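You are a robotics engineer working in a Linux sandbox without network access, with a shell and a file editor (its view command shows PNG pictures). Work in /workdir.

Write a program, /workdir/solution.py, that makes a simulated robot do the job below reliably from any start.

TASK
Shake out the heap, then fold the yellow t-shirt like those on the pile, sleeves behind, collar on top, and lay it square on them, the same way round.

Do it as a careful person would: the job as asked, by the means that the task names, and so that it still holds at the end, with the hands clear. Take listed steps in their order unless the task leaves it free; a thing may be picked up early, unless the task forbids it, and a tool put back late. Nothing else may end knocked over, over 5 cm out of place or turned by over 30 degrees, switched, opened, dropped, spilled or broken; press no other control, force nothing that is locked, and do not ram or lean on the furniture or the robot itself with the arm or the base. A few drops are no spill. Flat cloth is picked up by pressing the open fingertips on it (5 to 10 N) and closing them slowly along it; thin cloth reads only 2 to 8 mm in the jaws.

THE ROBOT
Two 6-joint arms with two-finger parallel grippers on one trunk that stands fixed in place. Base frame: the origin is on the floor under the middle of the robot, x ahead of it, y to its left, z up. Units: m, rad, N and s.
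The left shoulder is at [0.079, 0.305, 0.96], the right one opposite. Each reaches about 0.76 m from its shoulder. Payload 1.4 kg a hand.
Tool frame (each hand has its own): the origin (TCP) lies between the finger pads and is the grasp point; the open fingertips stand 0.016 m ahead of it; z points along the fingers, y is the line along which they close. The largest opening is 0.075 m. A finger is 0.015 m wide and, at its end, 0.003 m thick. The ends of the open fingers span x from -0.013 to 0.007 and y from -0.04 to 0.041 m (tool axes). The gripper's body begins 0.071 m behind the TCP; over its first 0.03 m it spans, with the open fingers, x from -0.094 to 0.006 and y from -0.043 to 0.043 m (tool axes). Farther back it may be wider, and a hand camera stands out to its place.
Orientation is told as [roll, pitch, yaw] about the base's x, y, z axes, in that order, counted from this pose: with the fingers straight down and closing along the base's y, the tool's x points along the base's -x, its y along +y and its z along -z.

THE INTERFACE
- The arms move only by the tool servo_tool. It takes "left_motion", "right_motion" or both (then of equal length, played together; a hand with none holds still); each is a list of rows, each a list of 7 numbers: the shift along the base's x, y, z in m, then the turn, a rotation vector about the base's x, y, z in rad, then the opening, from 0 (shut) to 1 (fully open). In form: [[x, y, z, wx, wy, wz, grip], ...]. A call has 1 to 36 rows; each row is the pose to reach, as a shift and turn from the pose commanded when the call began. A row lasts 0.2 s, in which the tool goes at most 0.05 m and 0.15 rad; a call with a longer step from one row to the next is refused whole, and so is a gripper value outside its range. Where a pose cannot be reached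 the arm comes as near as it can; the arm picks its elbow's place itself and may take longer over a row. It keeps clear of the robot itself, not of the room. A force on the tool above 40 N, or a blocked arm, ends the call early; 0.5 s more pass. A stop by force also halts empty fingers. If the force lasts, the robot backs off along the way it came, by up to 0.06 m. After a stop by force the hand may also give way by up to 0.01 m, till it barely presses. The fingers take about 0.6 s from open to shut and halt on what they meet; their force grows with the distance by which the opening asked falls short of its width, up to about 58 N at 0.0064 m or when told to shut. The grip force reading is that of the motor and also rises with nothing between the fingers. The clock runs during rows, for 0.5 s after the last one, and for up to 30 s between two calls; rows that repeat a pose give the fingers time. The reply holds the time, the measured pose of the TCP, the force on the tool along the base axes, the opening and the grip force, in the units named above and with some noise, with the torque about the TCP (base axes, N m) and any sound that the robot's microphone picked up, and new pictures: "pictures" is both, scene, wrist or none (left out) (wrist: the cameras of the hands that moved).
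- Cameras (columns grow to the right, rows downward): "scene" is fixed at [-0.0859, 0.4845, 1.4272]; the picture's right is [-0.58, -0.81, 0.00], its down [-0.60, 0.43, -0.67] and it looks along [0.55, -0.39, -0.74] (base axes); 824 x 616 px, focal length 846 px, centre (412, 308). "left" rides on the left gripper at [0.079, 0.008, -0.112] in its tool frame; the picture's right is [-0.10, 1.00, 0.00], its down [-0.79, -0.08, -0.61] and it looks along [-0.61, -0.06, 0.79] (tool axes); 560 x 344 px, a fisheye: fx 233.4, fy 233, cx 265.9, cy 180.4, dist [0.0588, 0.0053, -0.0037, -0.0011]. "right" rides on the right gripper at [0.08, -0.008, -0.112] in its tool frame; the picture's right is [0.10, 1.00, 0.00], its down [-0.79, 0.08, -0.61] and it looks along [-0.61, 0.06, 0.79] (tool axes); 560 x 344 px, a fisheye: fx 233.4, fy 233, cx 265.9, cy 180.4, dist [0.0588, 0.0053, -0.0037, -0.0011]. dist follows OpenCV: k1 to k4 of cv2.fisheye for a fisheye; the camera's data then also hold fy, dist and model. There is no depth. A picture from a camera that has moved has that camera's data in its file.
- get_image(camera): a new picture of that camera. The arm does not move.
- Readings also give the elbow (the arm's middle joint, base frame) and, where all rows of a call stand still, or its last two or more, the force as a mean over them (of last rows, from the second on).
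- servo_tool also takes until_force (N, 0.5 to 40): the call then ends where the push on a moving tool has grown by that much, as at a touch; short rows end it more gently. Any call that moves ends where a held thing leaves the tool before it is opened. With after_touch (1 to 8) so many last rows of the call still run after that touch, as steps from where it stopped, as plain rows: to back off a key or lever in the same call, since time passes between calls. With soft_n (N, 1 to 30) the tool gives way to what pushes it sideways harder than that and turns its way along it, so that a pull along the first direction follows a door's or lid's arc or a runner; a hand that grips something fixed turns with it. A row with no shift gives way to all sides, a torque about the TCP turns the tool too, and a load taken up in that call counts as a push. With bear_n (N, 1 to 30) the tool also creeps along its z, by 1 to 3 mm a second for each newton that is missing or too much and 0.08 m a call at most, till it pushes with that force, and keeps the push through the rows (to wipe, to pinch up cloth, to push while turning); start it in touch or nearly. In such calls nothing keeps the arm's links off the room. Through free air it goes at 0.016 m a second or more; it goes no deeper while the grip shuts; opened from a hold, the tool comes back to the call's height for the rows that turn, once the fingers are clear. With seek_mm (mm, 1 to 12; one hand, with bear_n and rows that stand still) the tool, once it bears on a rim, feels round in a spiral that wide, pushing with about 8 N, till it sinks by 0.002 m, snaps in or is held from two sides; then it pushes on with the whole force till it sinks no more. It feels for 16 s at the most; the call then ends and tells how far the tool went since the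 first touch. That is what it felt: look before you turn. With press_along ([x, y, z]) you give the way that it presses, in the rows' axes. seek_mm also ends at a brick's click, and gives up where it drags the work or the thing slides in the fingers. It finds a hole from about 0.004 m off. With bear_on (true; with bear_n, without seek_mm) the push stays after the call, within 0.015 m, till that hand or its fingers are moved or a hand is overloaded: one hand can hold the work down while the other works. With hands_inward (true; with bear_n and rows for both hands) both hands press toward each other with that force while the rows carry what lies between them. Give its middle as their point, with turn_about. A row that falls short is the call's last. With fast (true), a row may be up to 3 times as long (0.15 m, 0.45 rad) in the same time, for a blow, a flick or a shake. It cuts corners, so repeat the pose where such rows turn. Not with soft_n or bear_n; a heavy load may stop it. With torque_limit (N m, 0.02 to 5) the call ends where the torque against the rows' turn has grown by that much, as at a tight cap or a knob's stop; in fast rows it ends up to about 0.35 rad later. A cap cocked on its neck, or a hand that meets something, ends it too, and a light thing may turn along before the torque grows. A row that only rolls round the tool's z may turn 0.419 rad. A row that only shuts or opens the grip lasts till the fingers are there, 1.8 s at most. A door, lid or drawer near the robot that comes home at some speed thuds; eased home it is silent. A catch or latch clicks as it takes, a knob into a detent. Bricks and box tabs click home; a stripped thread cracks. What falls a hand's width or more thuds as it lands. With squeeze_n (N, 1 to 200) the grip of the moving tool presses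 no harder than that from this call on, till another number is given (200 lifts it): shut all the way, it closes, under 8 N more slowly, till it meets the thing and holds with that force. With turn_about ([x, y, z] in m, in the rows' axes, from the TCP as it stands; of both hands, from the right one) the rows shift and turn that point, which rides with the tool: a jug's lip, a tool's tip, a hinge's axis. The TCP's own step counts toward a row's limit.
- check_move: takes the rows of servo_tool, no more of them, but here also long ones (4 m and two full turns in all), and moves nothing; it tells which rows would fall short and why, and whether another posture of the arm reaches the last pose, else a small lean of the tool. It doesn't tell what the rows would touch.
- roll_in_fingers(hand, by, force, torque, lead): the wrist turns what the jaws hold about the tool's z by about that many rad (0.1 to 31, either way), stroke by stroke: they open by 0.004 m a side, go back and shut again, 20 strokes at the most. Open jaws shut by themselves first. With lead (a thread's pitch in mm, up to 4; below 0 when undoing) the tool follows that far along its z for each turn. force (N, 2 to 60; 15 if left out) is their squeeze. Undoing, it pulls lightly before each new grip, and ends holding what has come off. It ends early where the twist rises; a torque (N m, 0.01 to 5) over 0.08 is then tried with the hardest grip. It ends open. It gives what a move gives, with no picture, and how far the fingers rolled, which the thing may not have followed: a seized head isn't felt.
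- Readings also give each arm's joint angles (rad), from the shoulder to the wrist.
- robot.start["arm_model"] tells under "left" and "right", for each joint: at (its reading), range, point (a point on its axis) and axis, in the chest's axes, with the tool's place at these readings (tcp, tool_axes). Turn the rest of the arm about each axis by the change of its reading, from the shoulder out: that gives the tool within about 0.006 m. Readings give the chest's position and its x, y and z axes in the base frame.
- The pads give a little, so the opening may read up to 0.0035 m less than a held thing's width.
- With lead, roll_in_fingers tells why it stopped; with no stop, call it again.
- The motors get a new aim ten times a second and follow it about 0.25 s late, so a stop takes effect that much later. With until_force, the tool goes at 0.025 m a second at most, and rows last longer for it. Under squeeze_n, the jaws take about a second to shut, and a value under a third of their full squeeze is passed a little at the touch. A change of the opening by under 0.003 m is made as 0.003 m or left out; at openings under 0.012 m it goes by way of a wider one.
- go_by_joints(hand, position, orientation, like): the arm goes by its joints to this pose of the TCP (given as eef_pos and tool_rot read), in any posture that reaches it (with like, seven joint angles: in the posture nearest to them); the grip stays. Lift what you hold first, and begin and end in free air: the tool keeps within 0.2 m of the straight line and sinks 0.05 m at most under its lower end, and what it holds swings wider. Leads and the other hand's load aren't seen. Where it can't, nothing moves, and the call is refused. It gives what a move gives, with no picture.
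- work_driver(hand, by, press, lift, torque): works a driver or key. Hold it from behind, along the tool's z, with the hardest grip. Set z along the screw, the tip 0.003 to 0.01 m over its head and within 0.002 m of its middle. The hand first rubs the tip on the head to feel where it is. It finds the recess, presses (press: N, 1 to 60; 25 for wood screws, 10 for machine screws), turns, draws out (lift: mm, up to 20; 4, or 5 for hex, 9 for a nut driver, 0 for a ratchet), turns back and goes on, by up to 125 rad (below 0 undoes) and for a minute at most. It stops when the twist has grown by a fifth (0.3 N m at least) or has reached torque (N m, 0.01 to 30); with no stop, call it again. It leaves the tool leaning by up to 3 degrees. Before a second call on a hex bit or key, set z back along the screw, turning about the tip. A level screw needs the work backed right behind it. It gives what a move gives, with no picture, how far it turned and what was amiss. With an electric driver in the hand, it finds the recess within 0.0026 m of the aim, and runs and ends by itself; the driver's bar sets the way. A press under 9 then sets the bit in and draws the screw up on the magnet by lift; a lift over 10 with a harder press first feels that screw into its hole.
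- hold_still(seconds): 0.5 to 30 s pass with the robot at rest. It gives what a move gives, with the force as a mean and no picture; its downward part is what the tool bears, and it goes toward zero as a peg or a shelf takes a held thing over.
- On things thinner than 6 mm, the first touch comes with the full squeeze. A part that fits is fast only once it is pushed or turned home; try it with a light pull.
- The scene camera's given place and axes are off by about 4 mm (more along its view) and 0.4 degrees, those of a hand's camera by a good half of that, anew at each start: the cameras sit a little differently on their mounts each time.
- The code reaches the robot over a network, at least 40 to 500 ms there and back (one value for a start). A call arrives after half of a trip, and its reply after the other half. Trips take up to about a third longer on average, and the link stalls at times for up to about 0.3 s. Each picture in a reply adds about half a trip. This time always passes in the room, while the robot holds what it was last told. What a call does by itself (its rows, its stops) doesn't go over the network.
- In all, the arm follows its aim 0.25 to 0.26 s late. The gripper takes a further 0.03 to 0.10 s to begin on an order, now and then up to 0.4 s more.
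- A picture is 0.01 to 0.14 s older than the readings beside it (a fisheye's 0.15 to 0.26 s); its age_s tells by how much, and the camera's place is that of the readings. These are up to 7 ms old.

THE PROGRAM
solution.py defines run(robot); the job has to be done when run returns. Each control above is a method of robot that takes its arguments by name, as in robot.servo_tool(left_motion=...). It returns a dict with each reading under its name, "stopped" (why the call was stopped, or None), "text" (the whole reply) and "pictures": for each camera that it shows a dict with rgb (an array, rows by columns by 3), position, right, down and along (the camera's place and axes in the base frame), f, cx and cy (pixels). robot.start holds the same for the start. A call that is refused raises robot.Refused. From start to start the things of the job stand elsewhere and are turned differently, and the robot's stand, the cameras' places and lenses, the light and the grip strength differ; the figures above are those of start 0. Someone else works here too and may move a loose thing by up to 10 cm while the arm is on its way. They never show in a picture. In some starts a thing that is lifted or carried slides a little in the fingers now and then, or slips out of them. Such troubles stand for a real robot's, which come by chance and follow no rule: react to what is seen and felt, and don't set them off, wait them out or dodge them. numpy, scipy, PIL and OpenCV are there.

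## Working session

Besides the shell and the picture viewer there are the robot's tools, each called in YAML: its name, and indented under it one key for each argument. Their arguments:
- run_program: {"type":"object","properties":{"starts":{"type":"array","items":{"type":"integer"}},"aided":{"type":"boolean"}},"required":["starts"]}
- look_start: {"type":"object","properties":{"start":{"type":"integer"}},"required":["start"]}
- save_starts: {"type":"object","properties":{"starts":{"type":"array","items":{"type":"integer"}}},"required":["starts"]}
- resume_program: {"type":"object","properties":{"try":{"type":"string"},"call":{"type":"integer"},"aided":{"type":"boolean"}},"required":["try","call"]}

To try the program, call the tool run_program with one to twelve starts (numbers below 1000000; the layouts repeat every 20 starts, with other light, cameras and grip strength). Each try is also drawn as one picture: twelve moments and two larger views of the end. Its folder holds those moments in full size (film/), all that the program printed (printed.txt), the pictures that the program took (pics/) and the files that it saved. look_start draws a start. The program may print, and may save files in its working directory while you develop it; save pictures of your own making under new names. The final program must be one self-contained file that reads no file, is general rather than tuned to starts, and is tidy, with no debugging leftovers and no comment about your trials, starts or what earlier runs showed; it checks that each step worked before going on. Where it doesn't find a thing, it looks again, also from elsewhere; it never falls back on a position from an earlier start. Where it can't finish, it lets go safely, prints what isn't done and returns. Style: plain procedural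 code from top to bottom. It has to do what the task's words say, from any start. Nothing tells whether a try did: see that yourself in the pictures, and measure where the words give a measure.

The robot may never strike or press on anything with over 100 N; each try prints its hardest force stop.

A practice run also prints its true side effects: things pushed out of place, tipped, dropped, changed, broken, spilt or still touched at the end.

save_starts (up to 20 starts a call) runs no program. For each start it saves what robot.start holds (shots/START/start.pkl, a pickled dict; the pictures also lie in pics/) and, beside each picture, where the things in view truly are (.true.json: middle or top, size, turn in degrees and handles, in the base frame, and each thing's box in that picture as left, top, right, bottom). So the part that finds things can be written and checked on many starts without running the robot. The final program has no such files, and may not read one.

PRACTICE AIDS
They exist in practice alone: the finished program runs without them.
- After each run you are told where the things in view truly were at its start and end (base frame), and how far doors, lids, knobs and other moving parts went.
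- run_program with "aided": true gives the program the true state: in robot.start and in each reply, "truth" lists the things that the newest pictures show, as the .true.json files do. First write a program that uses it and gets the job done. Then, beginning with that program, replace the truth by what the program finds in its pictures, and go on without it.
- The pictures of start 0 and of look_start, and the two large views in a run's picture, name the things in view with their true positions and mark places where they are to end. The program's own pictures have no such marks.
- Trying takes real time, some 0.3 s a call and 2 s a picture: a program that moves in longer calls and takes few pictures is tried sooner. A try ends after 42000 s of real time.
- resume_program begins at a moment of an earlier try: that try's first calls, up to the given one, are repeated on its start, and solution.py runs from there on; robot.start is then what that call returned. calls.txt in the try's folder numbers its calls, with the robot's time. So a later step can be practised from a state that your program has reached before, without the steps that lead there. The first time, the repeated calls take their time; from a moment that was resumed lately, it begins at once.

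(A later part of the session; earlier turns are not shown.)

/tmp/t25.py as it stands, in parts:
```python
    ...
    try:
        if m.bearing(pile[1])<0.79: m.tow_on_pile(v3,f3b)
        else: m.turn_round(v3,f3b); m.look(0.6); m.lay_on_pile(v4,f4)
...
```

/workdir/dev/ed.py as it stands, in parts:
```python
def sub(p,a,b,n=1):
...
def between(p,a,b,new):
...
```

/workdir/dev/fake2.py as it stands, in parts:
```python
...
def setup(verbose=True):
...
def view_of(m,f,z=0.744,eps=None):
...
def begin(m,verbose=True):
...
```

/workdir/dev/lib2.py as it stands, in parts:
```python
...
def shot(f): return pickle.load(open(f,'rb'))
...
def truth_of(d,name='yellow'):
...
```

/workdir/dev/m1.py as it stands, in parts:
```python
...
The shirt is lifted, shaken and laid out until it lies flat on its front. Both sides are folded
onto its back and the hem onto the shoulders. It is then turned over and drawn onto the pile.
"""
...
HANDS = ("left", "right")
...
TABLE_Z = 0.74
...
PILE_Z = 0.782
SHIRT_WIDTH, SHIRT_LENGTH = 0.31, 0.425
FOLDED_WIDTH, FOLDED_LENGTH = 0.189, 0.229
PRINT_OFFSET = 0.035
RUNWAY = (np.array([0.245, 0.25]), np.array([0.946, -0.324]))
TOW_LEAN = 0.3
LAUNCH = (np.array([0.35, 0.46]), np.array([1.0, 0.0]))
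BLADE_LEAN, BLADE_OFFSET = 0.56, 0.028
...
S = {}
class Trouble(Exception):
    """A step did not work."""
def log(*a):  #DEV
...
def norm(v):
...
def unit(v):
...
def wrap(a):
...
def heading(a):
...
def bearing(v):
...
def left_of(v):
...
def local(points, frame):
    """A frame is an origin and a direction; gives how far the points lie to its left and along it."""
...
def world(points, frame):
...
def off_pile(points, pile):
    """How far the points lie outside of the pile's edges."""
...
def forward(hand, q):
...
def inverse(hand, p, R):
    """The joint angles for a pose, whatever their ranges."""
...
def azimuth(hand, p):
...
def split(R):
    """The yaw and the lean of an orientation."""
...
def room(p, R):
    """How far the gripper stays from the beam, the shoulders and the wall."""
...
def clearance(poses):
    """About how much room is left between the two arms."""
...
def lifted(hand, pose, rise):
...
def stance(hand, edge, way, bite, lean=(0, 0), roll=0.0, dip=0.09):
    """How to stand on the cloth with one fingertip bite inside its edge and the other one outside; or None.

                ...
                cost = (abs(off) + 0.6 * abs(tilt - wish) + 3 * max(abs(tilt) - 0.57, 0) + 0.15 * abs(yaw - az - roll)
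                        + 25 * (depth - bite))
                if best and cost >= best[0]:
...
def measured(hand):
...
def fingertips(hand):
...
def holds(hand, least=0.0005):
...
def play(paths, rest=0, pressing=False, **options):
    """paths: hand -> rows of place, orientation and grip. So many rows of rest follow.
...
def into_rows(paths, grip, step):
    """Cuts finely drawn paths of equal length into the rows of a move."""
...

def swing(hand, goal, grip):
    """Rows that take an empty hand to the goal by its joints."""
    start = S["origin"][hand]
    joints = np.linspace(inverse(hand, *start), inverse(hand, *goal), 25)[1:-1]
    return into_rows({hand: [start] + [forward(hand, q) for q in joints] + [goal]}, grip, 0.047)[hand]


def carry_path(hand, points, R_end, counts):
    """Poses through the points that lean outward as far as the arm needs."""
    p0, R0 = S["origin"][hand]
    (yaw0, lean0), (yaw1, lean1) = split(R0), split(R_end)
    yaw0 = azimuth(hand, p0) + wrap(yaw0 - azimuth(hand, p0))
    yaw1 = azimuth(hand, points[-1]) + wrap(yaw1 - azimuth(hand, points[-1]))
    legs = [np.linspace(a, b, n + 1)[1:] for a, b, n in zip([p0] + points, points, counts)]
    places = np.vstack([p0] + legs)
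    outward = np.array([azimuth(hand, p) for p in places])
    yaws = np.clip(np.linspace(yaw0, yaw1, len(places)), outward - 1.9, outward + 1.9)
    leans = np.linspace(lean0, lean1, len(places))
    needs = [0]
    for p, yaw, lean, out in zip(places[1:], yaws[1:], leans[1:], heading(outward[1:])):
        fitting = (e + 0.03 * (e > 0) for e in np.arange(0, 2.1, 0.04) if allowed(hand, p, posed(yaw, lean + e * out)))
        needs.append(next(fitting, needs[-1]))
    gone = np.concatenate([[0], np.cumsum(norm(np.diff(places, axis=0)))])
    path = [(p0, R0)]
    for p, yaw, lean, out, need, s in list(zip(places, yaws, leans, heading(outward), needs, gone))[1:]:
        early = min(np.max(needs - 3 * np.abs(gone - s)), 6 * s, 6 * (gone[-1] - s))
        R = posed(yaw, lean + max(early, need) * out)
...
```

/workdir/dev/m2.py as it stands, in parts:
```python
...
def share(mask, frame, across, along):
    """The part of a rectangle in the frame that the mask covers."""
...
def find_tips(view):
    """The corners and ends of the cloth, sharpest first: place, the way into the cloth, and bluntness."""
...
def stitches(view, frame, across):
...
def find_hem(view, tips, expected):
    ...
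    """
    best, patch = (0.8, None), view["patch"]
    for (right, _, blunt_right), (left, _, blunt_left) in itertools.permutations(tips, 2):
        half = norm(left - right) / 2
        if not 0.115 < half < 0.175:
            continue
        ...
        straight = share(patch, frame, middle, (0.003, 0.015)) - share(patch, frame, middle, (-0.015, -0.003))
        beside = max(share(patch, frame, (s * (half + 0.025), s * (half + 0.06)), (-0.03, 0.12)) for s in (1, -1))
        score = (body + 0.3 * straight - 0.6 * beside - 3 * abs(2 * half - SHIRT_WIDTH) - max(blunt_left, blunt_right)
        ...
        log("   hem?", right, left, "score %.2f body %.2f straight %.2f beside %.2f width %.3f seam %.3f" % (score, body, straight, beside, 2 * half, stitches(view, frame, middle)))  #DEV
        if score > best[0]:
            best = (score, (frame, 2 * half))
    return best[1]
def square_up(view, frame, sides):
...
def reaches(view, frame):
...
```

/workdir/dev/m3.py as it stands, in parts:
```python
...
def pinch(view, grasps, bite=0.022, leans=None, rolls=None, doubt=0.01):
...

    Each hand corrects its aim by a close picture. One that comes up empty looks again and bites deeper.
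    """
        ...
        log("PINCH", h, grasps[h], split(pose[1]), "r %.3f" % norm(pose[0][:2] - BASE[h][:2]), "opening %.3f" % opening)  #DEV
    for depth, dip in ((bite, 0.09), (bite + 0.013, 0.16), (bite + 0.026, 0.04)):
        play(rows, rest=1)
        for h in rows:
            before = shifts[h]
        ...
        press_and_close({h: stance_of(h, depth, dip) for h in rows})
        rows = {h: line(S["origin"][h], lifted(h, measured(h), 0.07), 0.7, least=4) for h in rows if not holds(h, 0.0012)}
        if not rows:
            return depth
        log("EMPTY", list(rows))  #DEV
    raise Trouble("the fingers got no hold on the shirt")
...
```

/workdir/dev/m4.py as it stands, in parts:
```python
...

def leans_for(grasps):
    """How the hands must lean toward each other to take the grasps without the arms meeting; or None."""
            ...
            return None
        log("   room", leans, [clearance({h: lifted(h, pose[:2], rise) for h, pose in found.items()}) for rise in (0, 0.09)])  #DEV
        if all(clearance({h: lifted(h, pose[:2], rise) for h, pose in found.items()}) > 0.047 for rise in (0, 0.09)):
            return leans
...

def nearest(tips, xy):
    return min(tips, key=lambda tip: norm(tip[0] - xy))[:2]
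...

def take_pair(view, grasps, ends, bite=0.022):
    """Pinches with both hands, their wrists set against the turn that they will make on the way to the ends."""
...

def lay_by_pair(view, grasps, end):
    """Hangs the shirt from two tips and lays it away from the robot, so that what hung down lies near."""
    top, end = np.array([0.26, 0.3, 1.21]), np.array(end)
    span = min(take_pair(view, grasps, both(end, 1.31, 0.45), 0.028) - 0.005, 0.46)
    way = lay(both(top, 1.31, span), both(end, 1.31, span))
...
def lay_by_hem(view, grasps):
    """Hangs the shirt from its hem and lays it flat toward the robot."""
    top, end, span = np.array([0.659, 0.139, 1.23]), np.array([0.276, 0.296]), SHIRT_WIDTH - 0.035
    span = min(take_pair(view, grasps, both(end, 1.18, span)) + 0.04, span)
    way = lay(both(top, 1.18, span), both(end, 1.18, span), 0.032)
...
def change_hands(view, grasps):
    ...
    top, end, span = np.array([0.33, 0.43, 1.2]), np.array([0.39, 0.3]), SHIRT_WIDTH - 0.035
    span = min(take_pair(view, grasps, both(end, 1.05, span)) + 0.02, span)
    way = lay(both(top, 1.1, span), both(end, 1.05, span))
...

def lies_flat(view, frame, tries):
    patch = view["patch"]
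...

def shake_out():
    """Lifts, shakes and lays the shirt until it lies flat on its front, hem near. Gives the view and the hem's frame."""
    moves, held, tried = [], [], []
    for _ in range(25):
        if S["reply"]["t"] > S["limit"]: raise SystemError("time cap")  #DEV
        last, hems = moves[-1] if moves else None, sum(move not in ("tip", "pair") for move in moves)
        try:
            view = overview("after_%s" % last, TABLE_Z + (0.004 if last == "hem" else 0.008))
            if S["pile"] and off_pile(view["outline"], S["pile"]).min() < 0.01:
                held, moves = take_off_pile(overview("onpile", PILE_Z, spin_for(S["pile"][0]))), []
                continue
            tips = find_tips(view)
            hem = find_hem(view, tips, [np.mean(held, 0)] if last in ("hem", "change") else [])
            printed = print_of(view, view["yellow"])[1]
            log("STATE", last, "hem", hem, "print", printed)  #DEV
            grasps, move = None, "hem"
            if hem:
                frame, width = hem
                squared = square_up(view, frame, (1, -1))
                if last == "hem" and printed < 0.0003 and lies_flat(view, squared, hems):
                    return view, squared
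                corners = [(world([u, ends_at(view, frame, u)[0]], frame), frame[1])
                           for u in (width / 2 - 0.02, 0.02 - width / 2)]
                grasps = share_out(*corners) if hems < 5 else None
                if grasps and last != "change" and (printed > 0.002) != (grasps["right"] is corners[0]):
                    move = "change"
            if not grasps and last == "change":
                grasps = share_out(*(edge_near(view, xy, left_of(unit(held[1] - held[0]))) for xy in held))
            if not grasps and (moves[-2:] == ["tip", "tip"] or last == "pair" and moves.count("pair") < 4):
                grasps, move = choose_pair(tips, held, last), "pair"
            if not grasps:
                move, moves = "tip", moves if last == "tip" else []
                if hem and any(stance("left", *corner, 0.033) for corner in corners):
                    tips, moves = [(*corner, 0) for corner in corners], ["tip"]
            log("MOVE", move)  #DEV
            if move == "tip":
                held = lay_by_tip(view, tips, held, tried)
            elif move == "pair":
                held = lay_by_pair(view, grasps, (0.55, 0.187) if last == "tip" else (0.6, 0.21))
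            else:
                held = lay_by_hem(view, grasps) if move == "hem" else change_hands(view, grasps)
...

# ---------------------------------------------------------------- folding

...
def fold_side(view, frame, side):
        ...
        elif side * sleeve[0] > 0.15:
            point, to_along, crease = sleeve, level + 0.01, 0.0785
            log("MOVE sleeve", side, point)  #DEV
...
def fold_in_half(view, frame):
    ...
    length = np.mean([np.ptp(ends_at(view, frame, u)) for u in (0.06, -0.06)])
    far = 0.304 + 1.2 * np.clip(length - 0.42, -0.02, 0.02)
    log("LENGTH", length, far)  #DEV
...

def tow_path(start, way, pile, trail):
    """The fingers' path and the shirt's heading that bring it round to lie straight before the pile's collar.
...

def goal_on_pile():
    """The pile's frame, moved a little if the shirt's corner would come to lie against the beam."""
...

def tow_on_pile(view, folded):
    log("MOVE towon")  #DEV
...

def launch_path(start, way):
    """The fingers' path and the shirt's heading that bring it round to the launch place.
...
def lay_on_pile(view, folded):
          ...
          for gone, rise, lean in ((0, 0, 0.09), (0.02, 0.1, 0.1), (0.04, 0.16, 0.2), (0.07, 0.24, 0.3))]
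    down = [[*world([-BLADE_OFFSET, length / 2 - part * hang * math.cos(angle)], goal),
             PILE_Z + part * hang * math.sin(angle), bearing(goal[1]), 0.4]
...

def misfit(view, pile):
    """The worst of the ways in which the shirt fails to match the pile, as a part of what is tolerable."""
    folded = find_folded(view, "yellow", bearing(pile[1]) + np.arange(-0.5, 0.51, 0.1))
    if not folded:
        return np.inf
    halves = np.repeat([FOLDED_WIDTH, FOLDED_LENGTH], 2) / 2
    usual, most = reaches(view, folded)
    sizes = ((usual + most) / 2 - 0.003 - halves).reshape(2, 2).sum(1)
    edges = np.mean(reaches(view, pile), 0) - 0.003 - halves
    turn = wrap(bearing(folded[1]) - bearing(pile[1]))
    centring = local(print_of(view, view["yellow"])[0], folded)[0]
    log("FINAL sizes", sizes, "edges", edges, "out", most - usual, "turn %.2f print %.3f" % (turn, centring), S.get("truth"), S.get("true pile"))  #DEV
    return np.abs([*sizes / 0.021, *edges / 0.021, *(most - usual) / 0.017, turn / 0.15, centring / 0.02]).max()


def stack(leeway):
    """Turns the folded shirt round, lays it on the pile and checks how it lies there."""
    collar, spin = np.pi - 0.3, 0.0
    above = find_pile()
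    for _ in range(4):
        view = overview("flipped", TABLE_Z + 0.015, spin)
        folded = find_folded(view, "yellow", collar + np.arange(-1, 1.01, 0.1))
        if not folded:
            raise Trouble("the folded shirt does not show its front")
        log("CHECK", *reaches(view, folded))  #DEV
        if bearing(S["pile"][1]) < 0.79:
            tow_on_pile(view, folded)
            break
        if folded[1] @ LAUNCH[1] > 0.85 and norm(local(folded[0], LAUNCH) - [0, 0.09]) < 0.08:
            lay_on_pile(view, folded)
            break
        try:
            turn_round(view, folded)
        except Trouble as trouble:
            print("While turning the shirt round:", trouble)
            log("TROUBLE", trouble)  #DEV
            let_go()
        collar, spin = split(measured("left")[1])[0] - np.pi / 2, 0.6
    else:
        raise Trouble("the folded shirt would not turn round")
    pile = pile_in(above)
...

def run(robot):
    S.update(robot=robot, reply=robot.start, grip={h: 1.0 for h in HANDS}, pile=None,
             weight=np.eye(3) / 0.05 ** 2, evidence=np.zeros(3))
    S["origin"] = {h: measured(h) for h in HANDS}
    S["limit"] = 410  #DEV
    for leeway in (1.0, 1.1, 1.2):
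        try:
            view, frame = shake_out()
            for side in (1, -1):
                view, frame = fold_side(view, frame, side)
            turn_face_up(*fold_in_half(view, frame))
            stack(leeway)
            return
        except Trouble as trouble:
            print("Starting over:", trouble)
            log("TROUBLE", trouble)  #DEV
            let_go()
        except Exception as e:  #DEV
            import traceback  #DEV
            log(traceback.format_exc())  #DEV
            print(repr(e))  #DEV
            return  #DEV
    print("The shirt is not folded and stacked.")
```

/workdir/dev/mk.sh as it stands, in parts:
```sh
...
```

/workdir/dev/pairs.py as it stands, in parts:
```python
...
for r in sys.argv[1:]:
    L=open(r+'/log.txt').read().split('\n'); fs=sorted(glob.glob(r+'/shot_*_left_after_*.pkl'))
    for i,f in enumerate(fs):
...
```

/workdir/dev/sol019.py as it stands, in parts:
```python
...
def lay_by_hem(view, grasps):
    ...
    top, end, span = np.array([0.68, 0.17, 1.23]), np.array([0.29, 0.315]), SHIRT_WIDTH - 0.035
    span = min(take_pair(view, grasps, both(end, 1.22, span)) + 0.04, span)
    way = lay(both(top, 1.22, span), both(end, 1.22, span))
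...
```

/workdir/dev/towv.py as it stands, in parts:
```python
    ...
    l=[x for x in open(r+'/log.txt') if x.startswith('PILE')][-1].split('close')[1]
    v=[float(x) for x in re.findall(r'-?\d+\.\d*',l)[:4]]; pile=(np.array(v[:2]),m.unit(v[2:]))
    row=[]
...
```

View /workdir/view/a.png

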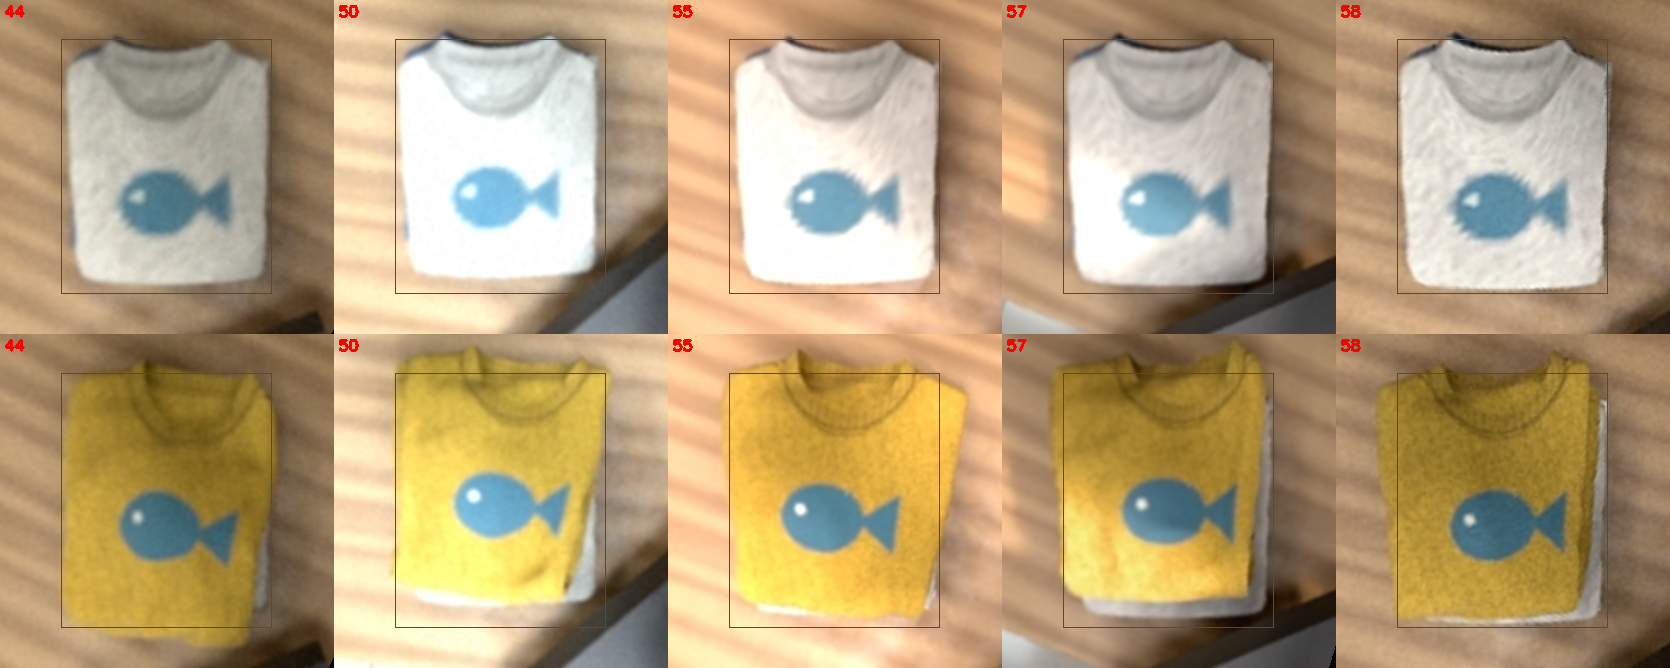

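```bash
cd /workdir/dev && cat > /tmp/e1.py <<'EOF'
from ed import *
sub('m1','It is then turned over and drawn onto the pile.','It is then turned over, turned round and lifted\nonto the pile.')
sub('m1','TOW_LEAN = 0.3\n','')
sub('m1','+ 25 * (depth - bite))','+ 25 * (depth - bite) + 600 * (depth - bite) ** 2)')
between('m1','def swing(hand, goal, grip):','def carry_path(','''def swing(hand, goal, grip):
    """Rows that take an empty hand to the goal by its joints, by a higher way if it would come near the beam."""
    ends = [S["origin"][hand], goal]
    for rise in (0, 0.06, 0.12):
        keys = [ends[0], *(lifted(hand, pose, rise) for pose in ends if rise and pose[0][2] < 0.9), goal]
        joints = [inverse(hand, *pose) for pose in keys]
        path = [forward(hand, q) for a, b in zip(joints, joints[1:]) for q in np.linspace(a, b, 25)[1:]][:-1]
        if min(room(*pose) for pose in path) > min(0.005, *(room(*pose) - 0.003 for pose in ends)):
            break
    return into_rows({hand: [ends[0]] + path + [goal]}, grip, 0.047)[hand]


def in_turns(rows):
    """Holds one of two arms back for a while, if they would come too near each other on their ways."""
    def least(paths):
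        return min(clearance({h: path[min(i, len(path) - 1)][:2] for h, path in paths.items()})
                   for i in range(max(map(len, paths.values()))))

    if len(rows) < 2:
        return rows
    options = [{**rows, h: [(*S["origin"][h], S["grip"][h])] * wait + rows[h]}
               for h, wait in (("right", 0), ("right", 8), ("left", 8), ("right", 16))]
    return max(options, key=lambda paths: round(min(least(paths), 0.07), 2))


''')
sub('m2','best, patch = (0.8, None)','best, patch = (1.0, None)')
sub('m2','0.115 < half < 0.175','0.115 < half < 0.18')
between('m2','        beside = max(share(patch','        if score > best[0]:\n            best = (score, (frame, 2','''        flank = min(share(patch, frame, (s * (half - 0.035), s * (half - 0.015)), (0.02, 0.16))
                    - share(patch, frame, (s * (half + 0.015), s * (half + 0.035)), (0.02, 0.16)) for s in (1, -1))
        score = (body + 0.3 * straight + 0.4 * flank - 2.5 * abs(2 * half - SHIRT_WIDTH) - max(blunt_left, blunt_right)
                 + 11 * np.clip(stitches(view, frame, middle), 0, 0.05) + 0.4 * any(norm(frame[0] - xy) < 0.06 for xy in expected))
        if score > 0.8: log("   hem?", right, left, "score %.2f body %.2f straight %.2f flank %.2f width %.3f seam %.3f" % (score, body, straight, flank, 2 * half, stitches(view, frame, middle)))  #DEV
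''')
sub('m3','One that comes up empty looks again and bites deeper.','One that comes up with too little looks again and bites deeper.')
sub('m3','''    for depth, dip in ((bite, 0.09), (bite + 0.013, 0.16), (bite + 0.026, 0.04)):
        play(rows, rest=1)
''','''    for depth, dip, enough in ((bite, 0.09, 0.00195), (bite + 0.009, 0.16, 0.0014), (bite + 0.022, 0.04, 0.0012)):
        play(in_turns(rows), rest=1)
''')
sub('m3','if not holds(h, 0.0012)}','if not holds(h, enough)}')
sub('m3','log("EMPTY", list(rows))','log("EMPTY", list(rows), [S["reply"][h + "_opening"] for h in rows])')
sub('m4','''for rise in (0, 0.09)])  #DEV''','''for rise in (0, 0.06, 0.12)])  #DEV''')
sub('m4','> 0.047 for rise in (0, 0.09)):','> 0.047 for rise in (0, 0.06, 0.12)):')
between('m4','def lies_flat(','def shake_out(','''def lies_flat(view, frame):
    """Whether the body lies spread out with straight sides and square corners."""
    body = share(view["patch"], frame, (-0.14, 0.14), (0.008, 0.36))
    corner = min(share(view["patch"], frame, (s * 0.125, s * 0.145), (0.005, 0.025)) for s in (1, -1))
    length = min(ends_at(view, frame, s * 0.075)[1] for s in (1, -1))
    bend = max(np.ptp([outermost(view, frame, s, (w - 0.01, w + 0.01))[0] for w in (0.03, 0.1, 0.18)]) for s in (1, -1))
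    log("FLAT? body %.3f corner %.2f length %.3f sleeve %.2f bend %.3f" % (body, corner, length, least_sleeve(view, frame), bend), frame)  #DEV
    return body > 0.99 and corner > 0.7 and length > SHIRT_LENGTH - 0.03 and bend < 0.016


def least_sleeve(view, frame):
    """How much is to be seen of the sleeve that shows less."""
    return min(share(view["patch"], frame, (s * 0.165, s * 0.215), (0.22, 0.42)) for s in (1, -1))


def shoulder_grasps(view, frame):
    """Grasps at the far corners of a shirt that lies in the frame of its hem."""
    u, w = local(view["outline"], frame).T
    ways = [unit(frame[1] + side * left_of(frame[1])) for side in (1, -1)]
    return share_out(*((view["outline"][np.argmax(w + side * u)], -way) for side, way in zip((1, -1), ways)))


def choose_pair(tips, held, last):
    """Grasps at the two ends of a strip; or at the point that hung lowest and the held tip farthest from it."""
    if last == "tip":
        far = max(tips, key=lambda tip: norm(tip[0] - held[0]))[:2]
        near = nearest(tips, held[0])
        log("   strip", norm(far[0] - near[0]))  #DEV
        return share_out(far, near) if norm(far[0] - near[0]) > 0.43 else None
    depths = np.array([abs(local(tip[0], (held[0], unit(held[1] - held[0])))[0]) for tip in tips])
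    peak = tips[np.argmax(depths + [0.4 * norm(tip[0] - held).max() - 0.4 * tip[2] for tip in tips])][:2]
    log("   peak", max(depths), peak)  #DEV
    pairs = (share_out(peak, nearest(tips, xy)) for xy in sorted(held, key=lambda xy: -norm(xy - peak[0])))
    return next(filter(None, pairs), None) if max(depths) > 0.17 else None


''')
between('m4','def shake_out(','# ---------------------------------------------------------------- folding','''def shake_out():
    """Lifts, shakes and lays the shirt until it lies flat on its front, hem near. Gives the view and the hem's frame."""
    moves, held, tried = [], [], []
    while S["reply"]["t"] < TIME_LIMIT:
        last, hems = moves[-1] if moves else None, sum(move not in ("tip", "pair") for move in moves)
        try:
            view = overview("after_%s" % last, TABLE_Z + (0.004 if last == "hem" else 0.008))
            if S["pile"] and off_pile(view["outline"], S["pile"]).min() < 0.01:
                held, moves = take_off_pile(overview("onpile", PILE_Z, spin_for(S["pile"][0]))), []
                continue
            tips = find_tips(view)
            hem = find_hem(view, tips, [np.mean(held, 0)] if last in ("hem", "change") else [])
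            printed = print_of(view, view["yellow"])[1]
            log("STATE", last, "hem", hem, "print", printed)  #DEV
            grasps, move = None, "hem"
            if hem:
                frame, width = hem
                if last == "hem" and printed < 0.0003:
                    squared = square_up(view, frame, (1, -1))
                    sleeve = least_sleeve(view, squared)
                    if lies_flat(view, squared) and sleeve > (0.08 if hems < 3 else 0.03):
                        return view, squared
                    if sleeve < 0.03 and "shoulders" not in moves[-3:] and hems < 6:
                        grasps = shoulder_grasps(view, squared)
                        move = "shoulders" if grasps else "hem"
                corners = [(world([u, ends_at(view, frame, u)[0]], frame), frame[1])
                           for u in (width / 2 - 0.02, 0.02 - width / 2)]
                if not grasps and hems < 7:
                    grasps = share_out(*corners)
                    if grasps and last != "change" and (printed > 0.002) != (grasps["right"] is corners[0]):
                        move = "change"
            if not grasps and last in ("hem", "change") and hems < 7:
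                into = (1 if last == "change" else -1) * left_of(unit(held[1] - held[0]))
                grasps = share_out(*(edge_near(view, xy, into) for xy in held))
            if not grasps and (moves[-2:] == ["tip", "tip"] or last == "pair" and moves.count("pair") < 4):
                grasps, move = choose_pair(tips, held, last), "pair"
            if not grasps:
                move, moves = "tip", moves if last == "tip" else []
                if hem and any(stance("left", *corner, 0.033) for corner in corners):
                    tips, moves = [(*corner, 0) for corner in corners], ["tip"]
            log("MOVE", move)  #DEV
            if move == "tip":
                held = lay_by_tip(view, tips, held, tried)
            elif move == "pair":
                held = lay_by_pair(view, grasps, (0.55, 0.187) if last == "tip" else (0.6, 0.21))
            elif move == "shoulders":
                held = lay_by_pair(view, grasps, (0.66, 0.18))
            else:
                held = lay_by_hem(view, grasps) if move == "hem" else change_hands(view, grasps)
            moves.append(move)
        except Trouble as trouble:
            print("While shaking out:", trouble)
            log("TROUBLE", trouble)  #DEV
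            let_go()
            moves += ["failed"] * 3
    raise Trouble("the shirt would not lie flat")


''')
sub('m4','sleeve, level + 0.01, 0.0785','sleeve, level + 0.01, 0.0805 + 0.0075 * side')
sub('m4','far = 0.304 + 1.2','far = 0.307 + 1.2')
between('m4','def tow_path(','def goal_on_pile(','')
between('m4','def tow_on_pile(','def launch_path(','')
sub('m4','world([-BLADE_OFFSET, length / 2 - part','world([-BLADE_OFFSET, length / 2 - 0.005 - part')
between('m4','def misfit(','def run(','''def misfit(view, pile):
    """The worst of the ways in which the shirt fails to match the pile, as a part of what is tolerable."""
    folded = find_folded(view, "yellow", bearing(pile[1]) + np.arange(-0.5, 0.51, 0.1))
    if not folded:
        return np.inf
    usual, most = reaches(view, folded)
    sizes = ((usual + most) / 2 - PILE_EDGES).reshape(2, 2).sum(1)
    edges = np.mean(reaches(view, pile), 0) - PILE_EDGES
    turn = wrap(bearing(folded[1]) - bearing(pile[1]))
    centring = local(print_of(view, view["yellow"])[0], folded)[0]
    log("FINAL sizes", sizes, "edges", edges, "out", most - usual, "turn %.2f print %.3f" % (turn, centring))  #DEV
    return np.abs([*sizes / 0.023, *edges / 0.022, *(most - usual) / 0.017, turn / 0.15, centring / 0.02]).max()


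def bring_to_launch(leeway):
    """Checks the fold from the front and turns the shirt round. Gives a view of it and its frame."""
    collar, spin = np.pi - 0.3, 0.0
    for _ in range(4):
        view = overview("flipped", TABLE_Z + 0.015, spin)
        folded = find_folded(view, "yellow", collar + np.arange(-1, 1.01, 0.1))
        if not folded:
            raise Trouble("the folded shirt does not show its front")
        log("CHECK", *reaches(view, folded))  #DEV
        if np.abs((reaches(view, folded)[0] - PILE_EDGES).reshape(2, 2).sum(1)).max() > 0.028 * leeway:
            raise Trouble("the folded shirt is not of the pile's size")
        if folded[1] @ LAUNCH[1] > 0.85 and norm(local(folded[0], LAUNCH) - [0, 0.09]) < 0.08:
            return view, folded
        try:
            turn_round(view, folded)
        except Trouble as trouble:
            print("While turning the shirt round:", trouble)
            log("TROUBLE", trouble)  #DEV
            let_go()
        collar, spin = split(measured("left")[1])[0] - np.pi / 2, 0.6
    raise Trouble("the folded shirt would not turn round")


def stack(leeway):
    """Turns the folded shirt round and lays it on the pile. Gives its misfit there."""
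    view, folded = bring_to_launch(leeway)
    above = find_pile()
    lay_on_pile(view, folded)
    pile = pile_in(above)
    return misfit(overview("flipped", PILE_Z + 0.015, spin_for(pile[0])), pile)


''')
s=open('m4.py').read(); s=s[:s.index('def run(robot):')]+'''def run(robot):
    S.update(robot=robot, reply=robot.start, grip={h: 1.0 for h in HANDS}, pile=None,
             weight=np.eye(3) / 0.05 ** 2, evidence=np.zeros(3))
    S["origin"] = {h: measured(h) for h in HANDS}
    for attempt in itertools.count():
        try:
            view, frame = shake_out()
            for side in (1, -1):
                view, frame = fold_side(view, frame, side)
            turn_face_up(*fold_in_half(view, frame))
            last = S["reply"]["t"] > TIME_LIMIT - 450
            worst = stack(2 if last else 1)
            log("MISFIT %.2f" % worst)  #DEV
            if worst < 1 + 0.05 * attempt:
                return
            print("The shirt does not lie neatly on the pile.")
            if last:
                return
        except Trouble as trouble:
            print("A step failed:", trouble)
            log("TROUBLE", trouble)  #DEV
            let_go()
            if S["reply"]["t"] > TIME_LIMIT:
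                print("The shirt is not folded and stacked.")
                return
        except Exception as e:  #DEV
            import traceback  #DEV
            log(traceback.format_exc())  #DEV
            print(repr(e))  #DEV
            return  #DEV
'''
open('m4.py','w').write(s)
sub('m1','PRINT_OFFSET = 0.035\n','PILE_EDGES = np.array([0.0925, 0.0925, 0.115, 0.108])\nPRINT_OFFSET = 0.035\n')
sub('m1','S = {}\n','TIME_LIMIT = 720\n\nS = {}\n')
EOF
cat ed.py; python3 -c "exec(open('/tmp/e1.py').read())" && cd .. && dev/mk.sh && python3 /tmp/names.py; cat dev/fake2.py | cut -c1-220
```

```text
def sub(p,a,b,n=1):
    p='/workdir/dev/%s.py'%p
    s=open(p).read(); assert s.count(a)>=1,(p,a); assert n==0 or s.count(a)==1,('many',p,a); open(p,'w').write(s.replace(a,b))
def between(p,a,b,new):
    p='/workdir/dev/%s.py'%p
    s=open(p).read(); i=s.index(a); j=s.index(b,i+1) if b else len(s); open(p,'w').write(s[:i]+new+s[j:])
undefined set()
unused {'_', 'run'}
"""A robot that only checks row limits, reach and how near the arms come."""
import sys; sys.path.insert(0,'/workdir/dev')
from lib2 import *
from scipy.spatial.transform import Rotation as Rt
def skeleton(m,h,p,R):
    q=m.inverse(h,p,R); out=m.at(m.heading(q[0]),0); w=lambda a:np.sin(a)*out+np.cos(a)*m.UP
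    a=m.BASE[h]+0.02*out; b=a+0.264*w(q[1]); c=b+0.2522*w(q[1]+q[2]-0.24); d=p-R@m.TOOL; e=p+R@[-0.044,0,-0.08]
    return np.vstack([np.linspace(u,v,8) for u,v in ((a,b),(b,c),(c,d),(d,e),(e,p))]+[p+m.HULL@R.T])
class Fake:
    class Refused(Exception): pass
    def __init__(s,m,sid=10):
        s.m=m; s.start=pickle.load(open(f'/workdir/shots/{sid}/start.pkl','rb')); s.r=dict(s.start); s.r['stopped']=None; s.r['text']=''; s.cam=None; s.verbose=True
        s.pose={h:(np.array(s.r[h+'_eef_pos']),Rt.from_euler('xyz',s.r[h+'_tool_rot']).as_matrix()@m.DOWN) for h in m.HANDS}
    def servo_tool(s,fast=False,**k):
        m=s.m; hs=[h for h in m.HANDS if h+'_motion' in k]; n=len(k[hs[0]+'_motion']); assert n<=36
        p0=dict(s.pose); near=1; notes=set()
        for i in range(n):
            for h in hs:
                r=k[h+'_motion'][i]; p=p0[h][0]+r[:3]; R=m.rot(r[3:6])@p0[h][1]; f=3 if fast else 1
                assert 0<=r[6]<=1
                assert np.linalg.norm(p-s.pose[h][0])<=0.05*f,('step',p,s.pose[h][0]); assert np.linalg.norm(m.rotvec(R@s.pose[h][1].T))<=0.15*f,'turn'
                q=m.inverse(h,p,R)
                if np.any(q<m.LOW-0.025) or np.any(q>m.HIGH+0.025) or q[2]<0.25: notes.add('OUT %s %s %s'%(h,p.round(2),q.round(2)))
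                if m.room(p,R)<0.004: notes.add('ROOM %s %.3f'%(h,m.room(p,R)))
                if p[2]<0.74: notes.add('LOW '+h)
                s.pose[h]=(p,R); s.r[h+'_opening']=max(0.004,r[6]*0.075)
            near=min(near,m.clearance(s.pose))
        for h in hs:
            p,R=s.pose[h]; s.r[h+'_force']=[0,0,8.]; s.r[h+'_eef_pos']=list(p); s.r[h+'_tool_rot']=list(Rt.from_matrix(R@m.DOWN).as_euler('xyz'))
        s.r['t']+=0.2*n+0.7
        if s.verbose or notes or near<0.02: print('  t=%.1f n=%d'%(s.r['t'],n),*['%s %s y%.1f l%s'%(h[0],s.pose[h][0].round(3),m.split(s.pose[h][1])[0],m.split(s.pose[h][1])[1].round(1)) for h in hs],'near %.3f'%near,lis
        return dict(s.r)
    def get_image(s,camera): return dict(pictures={camera:s.start['pictures'][camera]})
def setup(verbose=True):
    m=load('m1','m2','m3','m4',quiet=True); m.snap=lambda *a:None
    m.shift_of=lambda *a:(np.zeros(2),1)
    return m
def view_of(m,f,z=0.744,eps=None):
    old=dict(m.S); cam=cam_of(m,shot(glob.glob('/workdir/runs/'+f)[0])); v=m.read_view([cam],z); m.S.update(old); return v
def begin(m,verbose=True):
    r=Fake(m); r.verbose=verbose
    m.S.update(robot=r,reply=r.r,grip={h:1. for h in m.HANDS},pile=None,weight=np.eye(3)*400,evidence=np.zeros(3),limit=1e9)
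    m.S['origin']={h:m.measured(h) for h in m.HANDS}
    return r
Fake.hold_still=lambda s,seconds:dict(s.r)
```

```bash
cd /workdir/dev && cat > /tmp/e2.py <<'EOF'
from ed import *
sub('m4','''            if not grasps and last in ("hem", "change") and hems < 7:
                into = (1 if last == "change" else -1) * left_of(unit(held[1] - held[0]))
                grasps = share_out(*(edge_near(view, xy, into) for xy in held))
''','''            if not grasps and last in ("hem", "change") and moves[-2:] != ["hem"] * 2 and hems < 7:
                grasps = share_out(*(edge_near(view, xy, left_of(unit(held[1] - held[0]))) for xy in held))
''')
sub('m4','if not grasps and hems < 7:','if not grasps and hems < 7 and moves[-4:] != ["hem"] * 4:')
sub('m1','TIME_LIMIT = 720','TIME_LIMIT = 680')
sub('m4','TIME_LIMIT - 450','TIME_LIMIT - 330')
EOF
python3 -c "exec(open('/tmp/e2.py').read())" && cd .. && dev/mk.sh && cat > /tmp/t33.py <<'EOF'
import sys,time,re; sys.path.insert(0,'/workdir/dev')
from fake2 import *
m=setup(); r=begin(m,False); A=np.array; ims=[]; names=[]
def hemof(v,exp=[]):
    return m.find_hem(v,m.find_tips(v),exp)
print('-- hem re-lays'); 
for f in ('042_start50/shot_*_173_left_after_hem.pkl','042_start54/shot_*_180_left_after_hem.pkl','042_start52/shot_*_402_left_after_change.pkl','042_start54/shot_*_312_left_after_change.pkl'):
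    v=view_of(m,f); frame,w=hemof(v,[A([0.276,0.296]),A([0.39,0.09]),A([0.39,0.05])])
    g=m.share_out(*[(m.world([u,m.ends_at(v,frame,u)[0]],frame),frame[1]) for u in (w/2-0.02,0.02-w/2)])
    for sh in ((0,0),(-0.01,0.01)):
        m.shift_of=lambda *a:(A(sh),1); m.learn=lambda *a:None
        m.look(0); t0=time.time(); t=r.r['t']; m.lay_by_hem(v,g); print(f[9:26],sh,'cpu %.1f sim %.1f'%(time.time()-t0,r.r['t']-t))
m.shift_of=lambda *a:(np.zeros(2),1)
print('-- shoulders')
for f in ('042_start47/shot_*_304_left_after_hem.pkl','042_start47/shot_*_331_left_after_hem.pkl','042_start54/shot_*_127_left_after_hem.pkl','042_start54/shot_*_154_left_after_hem.pkl','042_start55/shot_*_246_left_after_hem.pkl','042_start49/shot_*_411_left_after_hem.pkl'):
    v=view_of(m,f); frame,w=hemof(v,[A([0.276,0.296])]); fr=m.square_up(v,frame,(1,-1)); g=m.shoulder_grasps(v,fr)
    print(f[9:26],m.lies_flat(v,fr),g and {h:x[0].round(3) for h,x in g.items()})
    if g: m.look(0); m.lay_by_pair(v,g,(0.66,0.18))
print('-- flat ones',[ (f[9:16],m.lies_flat(*(lambda v:(v,m.square_up(v,hemof(v,[A([0.276,0.296])])[0],(1,-1))))(view_of(m,f[5:])))) for f in [sorted(x for x in glob.glob(r_+'/shot_*_after_hem.pkl') if x<sorted(glob.glob(r_+'/shot_*_side.pkl'))[0])[-1] for r_ in sorted(glob.glob('runs/0[24][82]_start*')) if glob.glob(r_+'/shot_*_side.pkl') and r_[5:8] in ('028','042')]])
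print('-- peaks')
for r_ in sorted(glob.glob('runs/028_start*')+glob.glob('runs/042_start*')):
    fs=sorted(glob.glob(r_+'/shot_*_left_after_*.pkl'))
    for i,f in enumerate(fs):
        if 'after_pair' not in f or 'after_pair' in fs[i-1]: continue
        d=shot(f); v=view_of(m,f[5:],0.748); tips=m.find_tips(v)
        if hemof(v): print(r_[-2:],'H',end=' | '); continue
        held=list(m.both(A([0.55,0.187]),1.31,0.46).values()); g=m.choose_pair(tips,held,'pair'); C=A(truth_of(d)['own_corners'])[:,:2]
        lab=lambda p:'hhss'[np.argmin(m.norm(C-p))] if m.norm(C-p).min()<0.07 else '?'
        print(r_[-2:],''.join(lab(x[0]) for x in g.values()) if g else None,end=' | ')
EOF
python3 /tmp/t33.py 2>&1 | cut -c1-900 | sed 's/np.True_/1/g; s/np.False_/0/g'
```

```text
-- hem re-lays
50/shot_*_173_lef (0, 0) cpu 0.8 sim 19.5
50/shot_*_173_lef (-0.01, 0.01) cpu 0.8 sim 19.5
54/shot_*_180_lef (0, 0) cpu 0.8 sim 19.5
54/shot_*_180_lef (-0.01, 0.01) cpu 0.8 sim 19.5
52/shot_*_402_lef (0, 0) cpu 0.3 sim 21.5
52/shot_*_402_lef (-0.01, 0.01) cpu 0.3 sim 21.5
Traceback (most recent call last):
  File "/tmp/t33.py", line 12, in <module>
    m.look(0); t0=time.time(); t=r.r['t']; m.lay_by_hem(v,g); print(f[9:26],sh,'cpu %.1f sim %.1f'%(time.time()-t0,r.r['t']-t))
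                                           ~~~~~~~~~~~~^^^^^
  File "joined", line 915, in lay_by_hem
  File "joined", line 896, in take_pair
TypeError: 'NoneType' object is not subscriptable
```

```bash
cd /workdir && sed -i 's/    for sh in ((0,0),(-0.01,0.01)):/    print("w",round(w,3),bool(g))\n    for sh in ((0,0),(-0.01,0.01)) if g else ():/' /tmp/t33.py && python3 /tmp/t33.py 2>&1 | cut -c1-1200 | sed 's/np.True_/1/g; s/np.False_/0/g' | tail -22
```

```text
-- hem re-lays
w 0.31 True
50/shot_*_173_lef (0, 0) cpu 0.8 sim 19.5
50/shot_*_173_lef (-0.01, 0.01) cpu 0.8 sim 19.5
w 0.311 True
54/shot_*_180_lef (0, 0) cpu 0.8 sim 19.5
54/shot_*_180_lef (-0.01, 0.01) cpu 0.8 sim 19.5
w 0.303 True
52/shot_*_402_lef (0, 0) cpu 0.3 sim 21.5
52/shot_*_402_lef (-0.01, 0.01) cpu 0.3 sim 21.5
w 0.293 False
-- shoulders
47/shot_*_304_lef False {'left': array([0.652, 0.29 ]), 'right': array([0.544, 0.048])}
47/shot_*_331_lef False {'left': array([0.632, 0.224]), 'right': array([0.492, 0.018])}
54/shot_*_127_lef False {'left': array([0.614, 0.308]), 'right': array([0.536, 0.064])}
54/shot_*_154_lef False {'left': array([0.648, 0.362]), 'right': array([0.58 , 0.078])}
55/shot_*_246_lef False {'left': array([0.67 , 0.272]), 'right': array([0.544, 0.02 ])}
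49/shot_*_411_lef False {'left': array([0.634, 0.402]), 'right': array([0.52, 0.  ])}
-- flat ones [('start25', 1), ('start28', 0), ('start32', 1), ('start33', 1), ('start36', 1), ('start40', 1), ('start41', 1), ('start42', 1), ('start43', 1), ('start44', 1), ('start49', 0), ('start50', 1), ('start55', 1), ('start57', 1), ('start58', 1), ('start59', 1), ('start62', 1)]
-- peaks
28 H | 29 sh | 29 s? | 32 ss | 33 ss | 35 sh | 35 ?h | 36 sh | 38 ss | 40 ss | 41 ss | 42 ss | 43 ss | 44 ss | 44 H | 45 s? | 45 ?s | 45 None | 47 ss | 47 sh | 49 ss | 49 ss | 50 ss | 50 ss | 52 ss | 52 ss | 54 sh | 54 H | 54 H | 55 sh | 55 H | 57 ss | 58 ss | 58 ss | 59 ss | 62 ss | 62 ss | 
```

```bash
cd /workdir && cat > /tmp/t34.py <<'EOF'
import sys,time,re; sys.path.insert(0,'/workdir/dev')
from fake2 import *
m=setup(); r=begin(m,False); A=np.array
m.log=lambda *a: print(re.sub(r'array|np.float64','',' '.join(map(str,a)))[:200]) if a[0].strip()[:4] in ('room','FLAT') else None
for f in sorted(glob.glob('runs/028*/shot_*after_change.pkl')+glob.glob('runs/042*/shot_*after_change.pkl')):
    v=view_of(m,f[5:],0.748); h=m.find_hem(v,m.find_tips(v),[A([0.39,0.08])]); 
    if not h: print(f[9:30],'no hem'); continue
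    frame,w=h; lg=m.log; m.log=lambda *a:None
    print(f[9:30],'w %.3f'%w,[bool(m.share_out(*[(m.world([u,m.ends_at(v,frame,u)[0]],frame),frame[1]) for u in (w/2-i,i-w/2)])) for i in (0.02,0.012)]); m.log=lg
v=view_of(m,'028_start28/shot_*_after_hem.pkl'); m.lies_flat(v,m.square_up(v,m.find_hem(v,m.find_tips(v),[A([0.276,0.296])])[0],(1,-1)))
EOF
python3 /tmp/t34.py
```

```text
start25/shot_018_158_ w 0.287 [True, True]
start42/shot_030_283_ w 0.271 [True, True]
start43/shot_026_181_ w 0.280 [True, True]
start44/shot_035_242_ w 0.277 [True, True]
start49/shot_027_172_ w 0.284 [False, False]
start49/shot_058_381_ w 0.296 [True, True]
start52/shot_052_402_ w 0.300 [True, True]
start54/shot_046_312_ w 0.292 [True, True]
start55/shot_029_216_ w 0.267 [True, True]
start59/shot_025_201_ w 0.294 [True, True]
start62/shot_024_166_ w 0.287 [True, True]
FLAT? body 1.000 corner 0.88 length 0.418 sleeve 0.17 bend 0.017 (([0.272, 0.309]), ([ 0.906, -0.423]))
```

```bash
cd /workdir && cat > /tmp/t35.py <<'EOF'
import sys,time,re; sys.path.insert(0,'/workdir/dev')
from fake2 import *
m=setup(); r=begin(m,False); A=np.array
m.log=lambda *a: print(re.sub(r'array|np.float64','',' '.join(map(str,a)))[:200]) if a[0].strip()[:4] in ('room','FLAT') else None
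for f in ('042_start49/shot_027_*','042_start54/shot_046_*'):
    v=view_of(m,f,0.746); frame,w=m.find_hem(v,m.find_tips(v),[A([0.39,0.08])]); g=[(m.world([u,m.ends_at(v,frame,u)[0]],frame),frame[1]) for u in (w/2-.02,.02-w/2)]; print(g,bool(m.share_out(*g)))
m.share_out((A([0.658,0.4]),A([-0.953,-0.304])),(A([0.258,0.222]),A([0.959,0.284])))
EOF
python3 /tmp/t35.py | sed 's/array//g' | cut -c1-190
```

```text
   room {'left': ([ 0.135, -0.065]), 'right': ([-0.135,  0.065])} [(0.02889298975495164), (0.028892989754951574), (0.02889298975495164)]
   room {'left': ([ 0.315, -0.153]), 'right': ([-0.315,  0.153])} [(0.02889298975495164), (0.028892989754951574), (0.02889298975495164)]
   room {'left': ([ 0.495, -0.24 ]), 'right': ([-0.495,  0.24 ])} [(0.02889298975495164), (0.028892989754951574), (0.02889298975495164)]
[(([0.29 , 0.102]), ([0.409, 0.913])), (([ 0.518, -0.008]), ([0.409, 0.913]))] False
   room {'left': ([ 0.134, -0.068]), 'right': ([-0.134,  0.068])} [(0.022197428185196315), (0.022197428185196315), (0.02773453846847101)]
   room {'left': ([ 0.313, -0.158]), 'right': ([-0.313,  0.158])} [(0.022197428185196315), (0.022197428185196315), (0.02773453846847101)]
   room {'left': ([ 0.491, -0.248]), 'right': ([-0.491,  0.248])} [(0.022197428185196315), (0.022197428185196315), (0.02773453846847101)]
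[(([0.283, 0.111]), ([0.431, 0.902])), (([ 0.508, -0.003]), ([0.431, 0.902]))] False
   room {'left': ([-0.137, -0.061]), 'right': ([0.137, 0.061])} [(0.09955582620192152), (0.07173414918671132), (0.04916688841763306)]
```

```bash
cd /workdir/dev && cat > /tmp/e3.py <<'EOF'
from ed import *
between('m4','def leans_for(','def nearest(','''def wrists_for(grasps, end):
    """How two hands must lean and roll to take the grasps without the arms meeting; or None.

    The wrists are set against the turn that they will make on the way to the end.
    """
    ends = both(np.array(end), 1.22, 0.35)
    turn = wrap(1.22 - bearing(grasps["left"][0] - grasps["right"][0]))
    rolls = {h: (azimuth(h, ends[h]) - azimuth(h, grasps[h][0]) - turn) / 2 for h in HANDS}
    for leans in (inward(grasps, lean) for lean in (0.15, 0.35, 0.55)):
        found = {h: stance(h, edge + 0.01 * heading(azimuth(h, edge)), way, 0.025, leans[h], rolls[h])
                 for h, (edge, way) in grasps.items()}
        if not all(found.values()):
            return None
        gaps = [clearance({h: lifted(h, pose[:2], rise) for h, pose in found.items()}) for rise in (0, 0.06, 0.125)]
        log("   room", np.round(gaps, 3))  #DEV
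        if min(gaps) > 0.048:
            return leans, rolls
    return None


def share_out(pair, end):
    """Gives each of two grasps to the hand on its side; or None if the hands cannot take them."""
    grasps = dict(zip(HANDS, sorted(pair, key=lambda grasp: -grasp[0][1])))
    return grasps if wrists_for(grasps, end) else None


''')
between('m4','def take_pair(','def lay_by_pair(','''def take_pair(view, grasps, end, bite=0.022):
    """Pinches with both hands. Gives how far apart they hold the shirt."""
    pinch(view, grasps, bite, *wrists_for(grasps, end))
    return norm(fingertips("left") - fingertips("right"))


''')
sub('m4','take_pair(view, grasps, both(end, 1.31, 0.45), 0.028)','take_pair(view, grasps, TIPS_PLACE, 0.028)')
sub('m4','np.array([0.276, 0.296]), SHIRT_WIDTH - 0.035','HEM_PLACE, SHIRT_WIDTH - 0.035')
sub('m4','take_pair(view, grasps, both(end, 1.18, span))','take_pair(view, grasps, HEM_PLACE)')
sub('m4','take_pair(view, grasps, both(end, 1.05, span))','take_pair(view, grasps, HEM_PLACE)')
sub('m4','np.array(end), 1.22','end, 1.22')
sub('m4','share_out(*((view["outline"][np.argmax(w + side * u)], -way) for side, way in zip((1, -1), ways)))','share_out([(view["outline"][np.argmax(w + side * u)], -way) for side, way in zip((1, -1), ways)], TIPS_PLACE)')
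sub('m4','share_out(far, near) if','share_out((far, near), TIPS_PLACE) if')
sub('m4','share_out(peak, nearest(tips, xy)) for','share_out((peak, nearest(tips, xy)), TIPS_PLACE) for')
sub('m4','share_out(*corners)','share_out(corners, HEM_PLACE)')
sub('m4','share_out(*(edge_near(view, xy, left_of(unit(held[1] - held[0]))) for xy in held))','share_out([edge_near(view, xy, left_of(unit(held[1] - held[0]))) for xy in held], HEM_PLACE)')
sub('m4','(0.55, 0.187) if last == "tip" else (0.6, 0.21))','(0.55, 0.187) if last == "tip" else TIPS_PLACE)')
sub('m4','bend < 0.016','bend < 0.018')
sub('m1','RUNWAY =','HEM_PLACE, TIPS_PLACE = np.array([0.276, 0.296]), np.array([0.6, 0.21])\nRUNWAY =')
EOF
python3 -c "exec(open('/tmp/e3.py').read())" && cd .. && dev/mk.sh && cat > /tmp/t36.py <<'EOF'
"""replays every decision of the logged shake-outs on the fake robot"""
import sys,time,re; sys.path.insert(0,'/workdir/dev')
from fake2 import *
m=setup(); r=begin(m,False); A=np.array; m.learn=lambda *a:None
for r_ in sorted(glob.glob('runs/028_start*')+glob.glob('runs/042_start*')):
    L=open(r_+'/log.txt').read().split('\n'); out=[]
    for k,l in enumerate(L):
        if l in ('MOVE pair','MOVE hem','MOVE change'):
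            pin=[x for x in L[k:k+8] if x.startswith('PINCH')][:2]
            if len(pin)<2: continue
            num=lambda x,i:A([float(y) for y in re.findall(r'-?\d+\.\d*',x.split('array([')[i])[:2]])
            pair=[(num(x,1),num(x,2)) for x in pin]; mv=l[5:]
            g=m.share_out(pair,m.TIPS_PLACE if mv=='pair' else m.HEM_PLACE)
            if not g: out.append(mv+' NONE '+str([p[0] for p in pair])); continue
            m.look(0); v=dict(z=0.744)
            try: m.lay_by_pair(v,g,m.TIPS_PLACE) if mv=='pair' else m.lay_by_hem(v,g) if mv=='hem' else m.change_hands(v,g)
            except m.Trouble as e: out.append(mv+' '+str(e))
    if out: print(r_[-2:],out)
EOF
time python3 /tmp/t36.py | sed 's/array//g' | cut -c1-210 | head -50
```

```text
35 ['hem NONE [([0.301, 0.085]), ([0.546, 0.053])]', 'hem NONE [([0.302, 0.085]), ([0.546, 0.054])]', 'hem NONE [([0.302, 0.085]), ([0.546, 0.053])]']
  t=654.7 n=16 l [0.711 0.266 1.23 ] y-1.9 l[ 1.4 -0.2] r [0.607 0.012 1.23 ] y-1.3 l[1.1 0.6] near 0.005 
42 ['pair NONE [([0.664, 0.366]), ([0.24 , 0.296])]']
  t=1726.2 n=15 l [0.711 0.266 1.23 ] y-1.9 l[ 1.4 -0.2] r [0.607 0.012 1.23 ] y-1.3 l[1.1 0.6] near 0.006 
  t=2535.6 n=16 l [0.328 0.081 0.817] y-0.1 l[0.4 0.1] r [0.561 0.053 0.817] y0.1 l[0.6 0.2] near 0.016 
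  t=2542.7 n=15 l [0.711 0.265 1.23 ] y-1.9 l[ 1.4 -0.2] r [0.607 0.013 1.23 ] y-1.3 l[1.1 0.6] near 0.010 
real	1m16.869s
user	1m15.687s
sys	0m0.108s
```

```bash
cd /workdir && sed -i 's/        if m.bearing(pile\[1\])<0.79: m.tow_on_pile(v3,f3b)/        if False: pass/' /tmp/t25.py && python3 /tmp/t25.py 2>&1 | grep -v "^== .*) t [0-9]*$" | cut -c1-200 | head; python3 /tmp/names.py
```

```text
undefined set()
unused {'_', 'run'}
```

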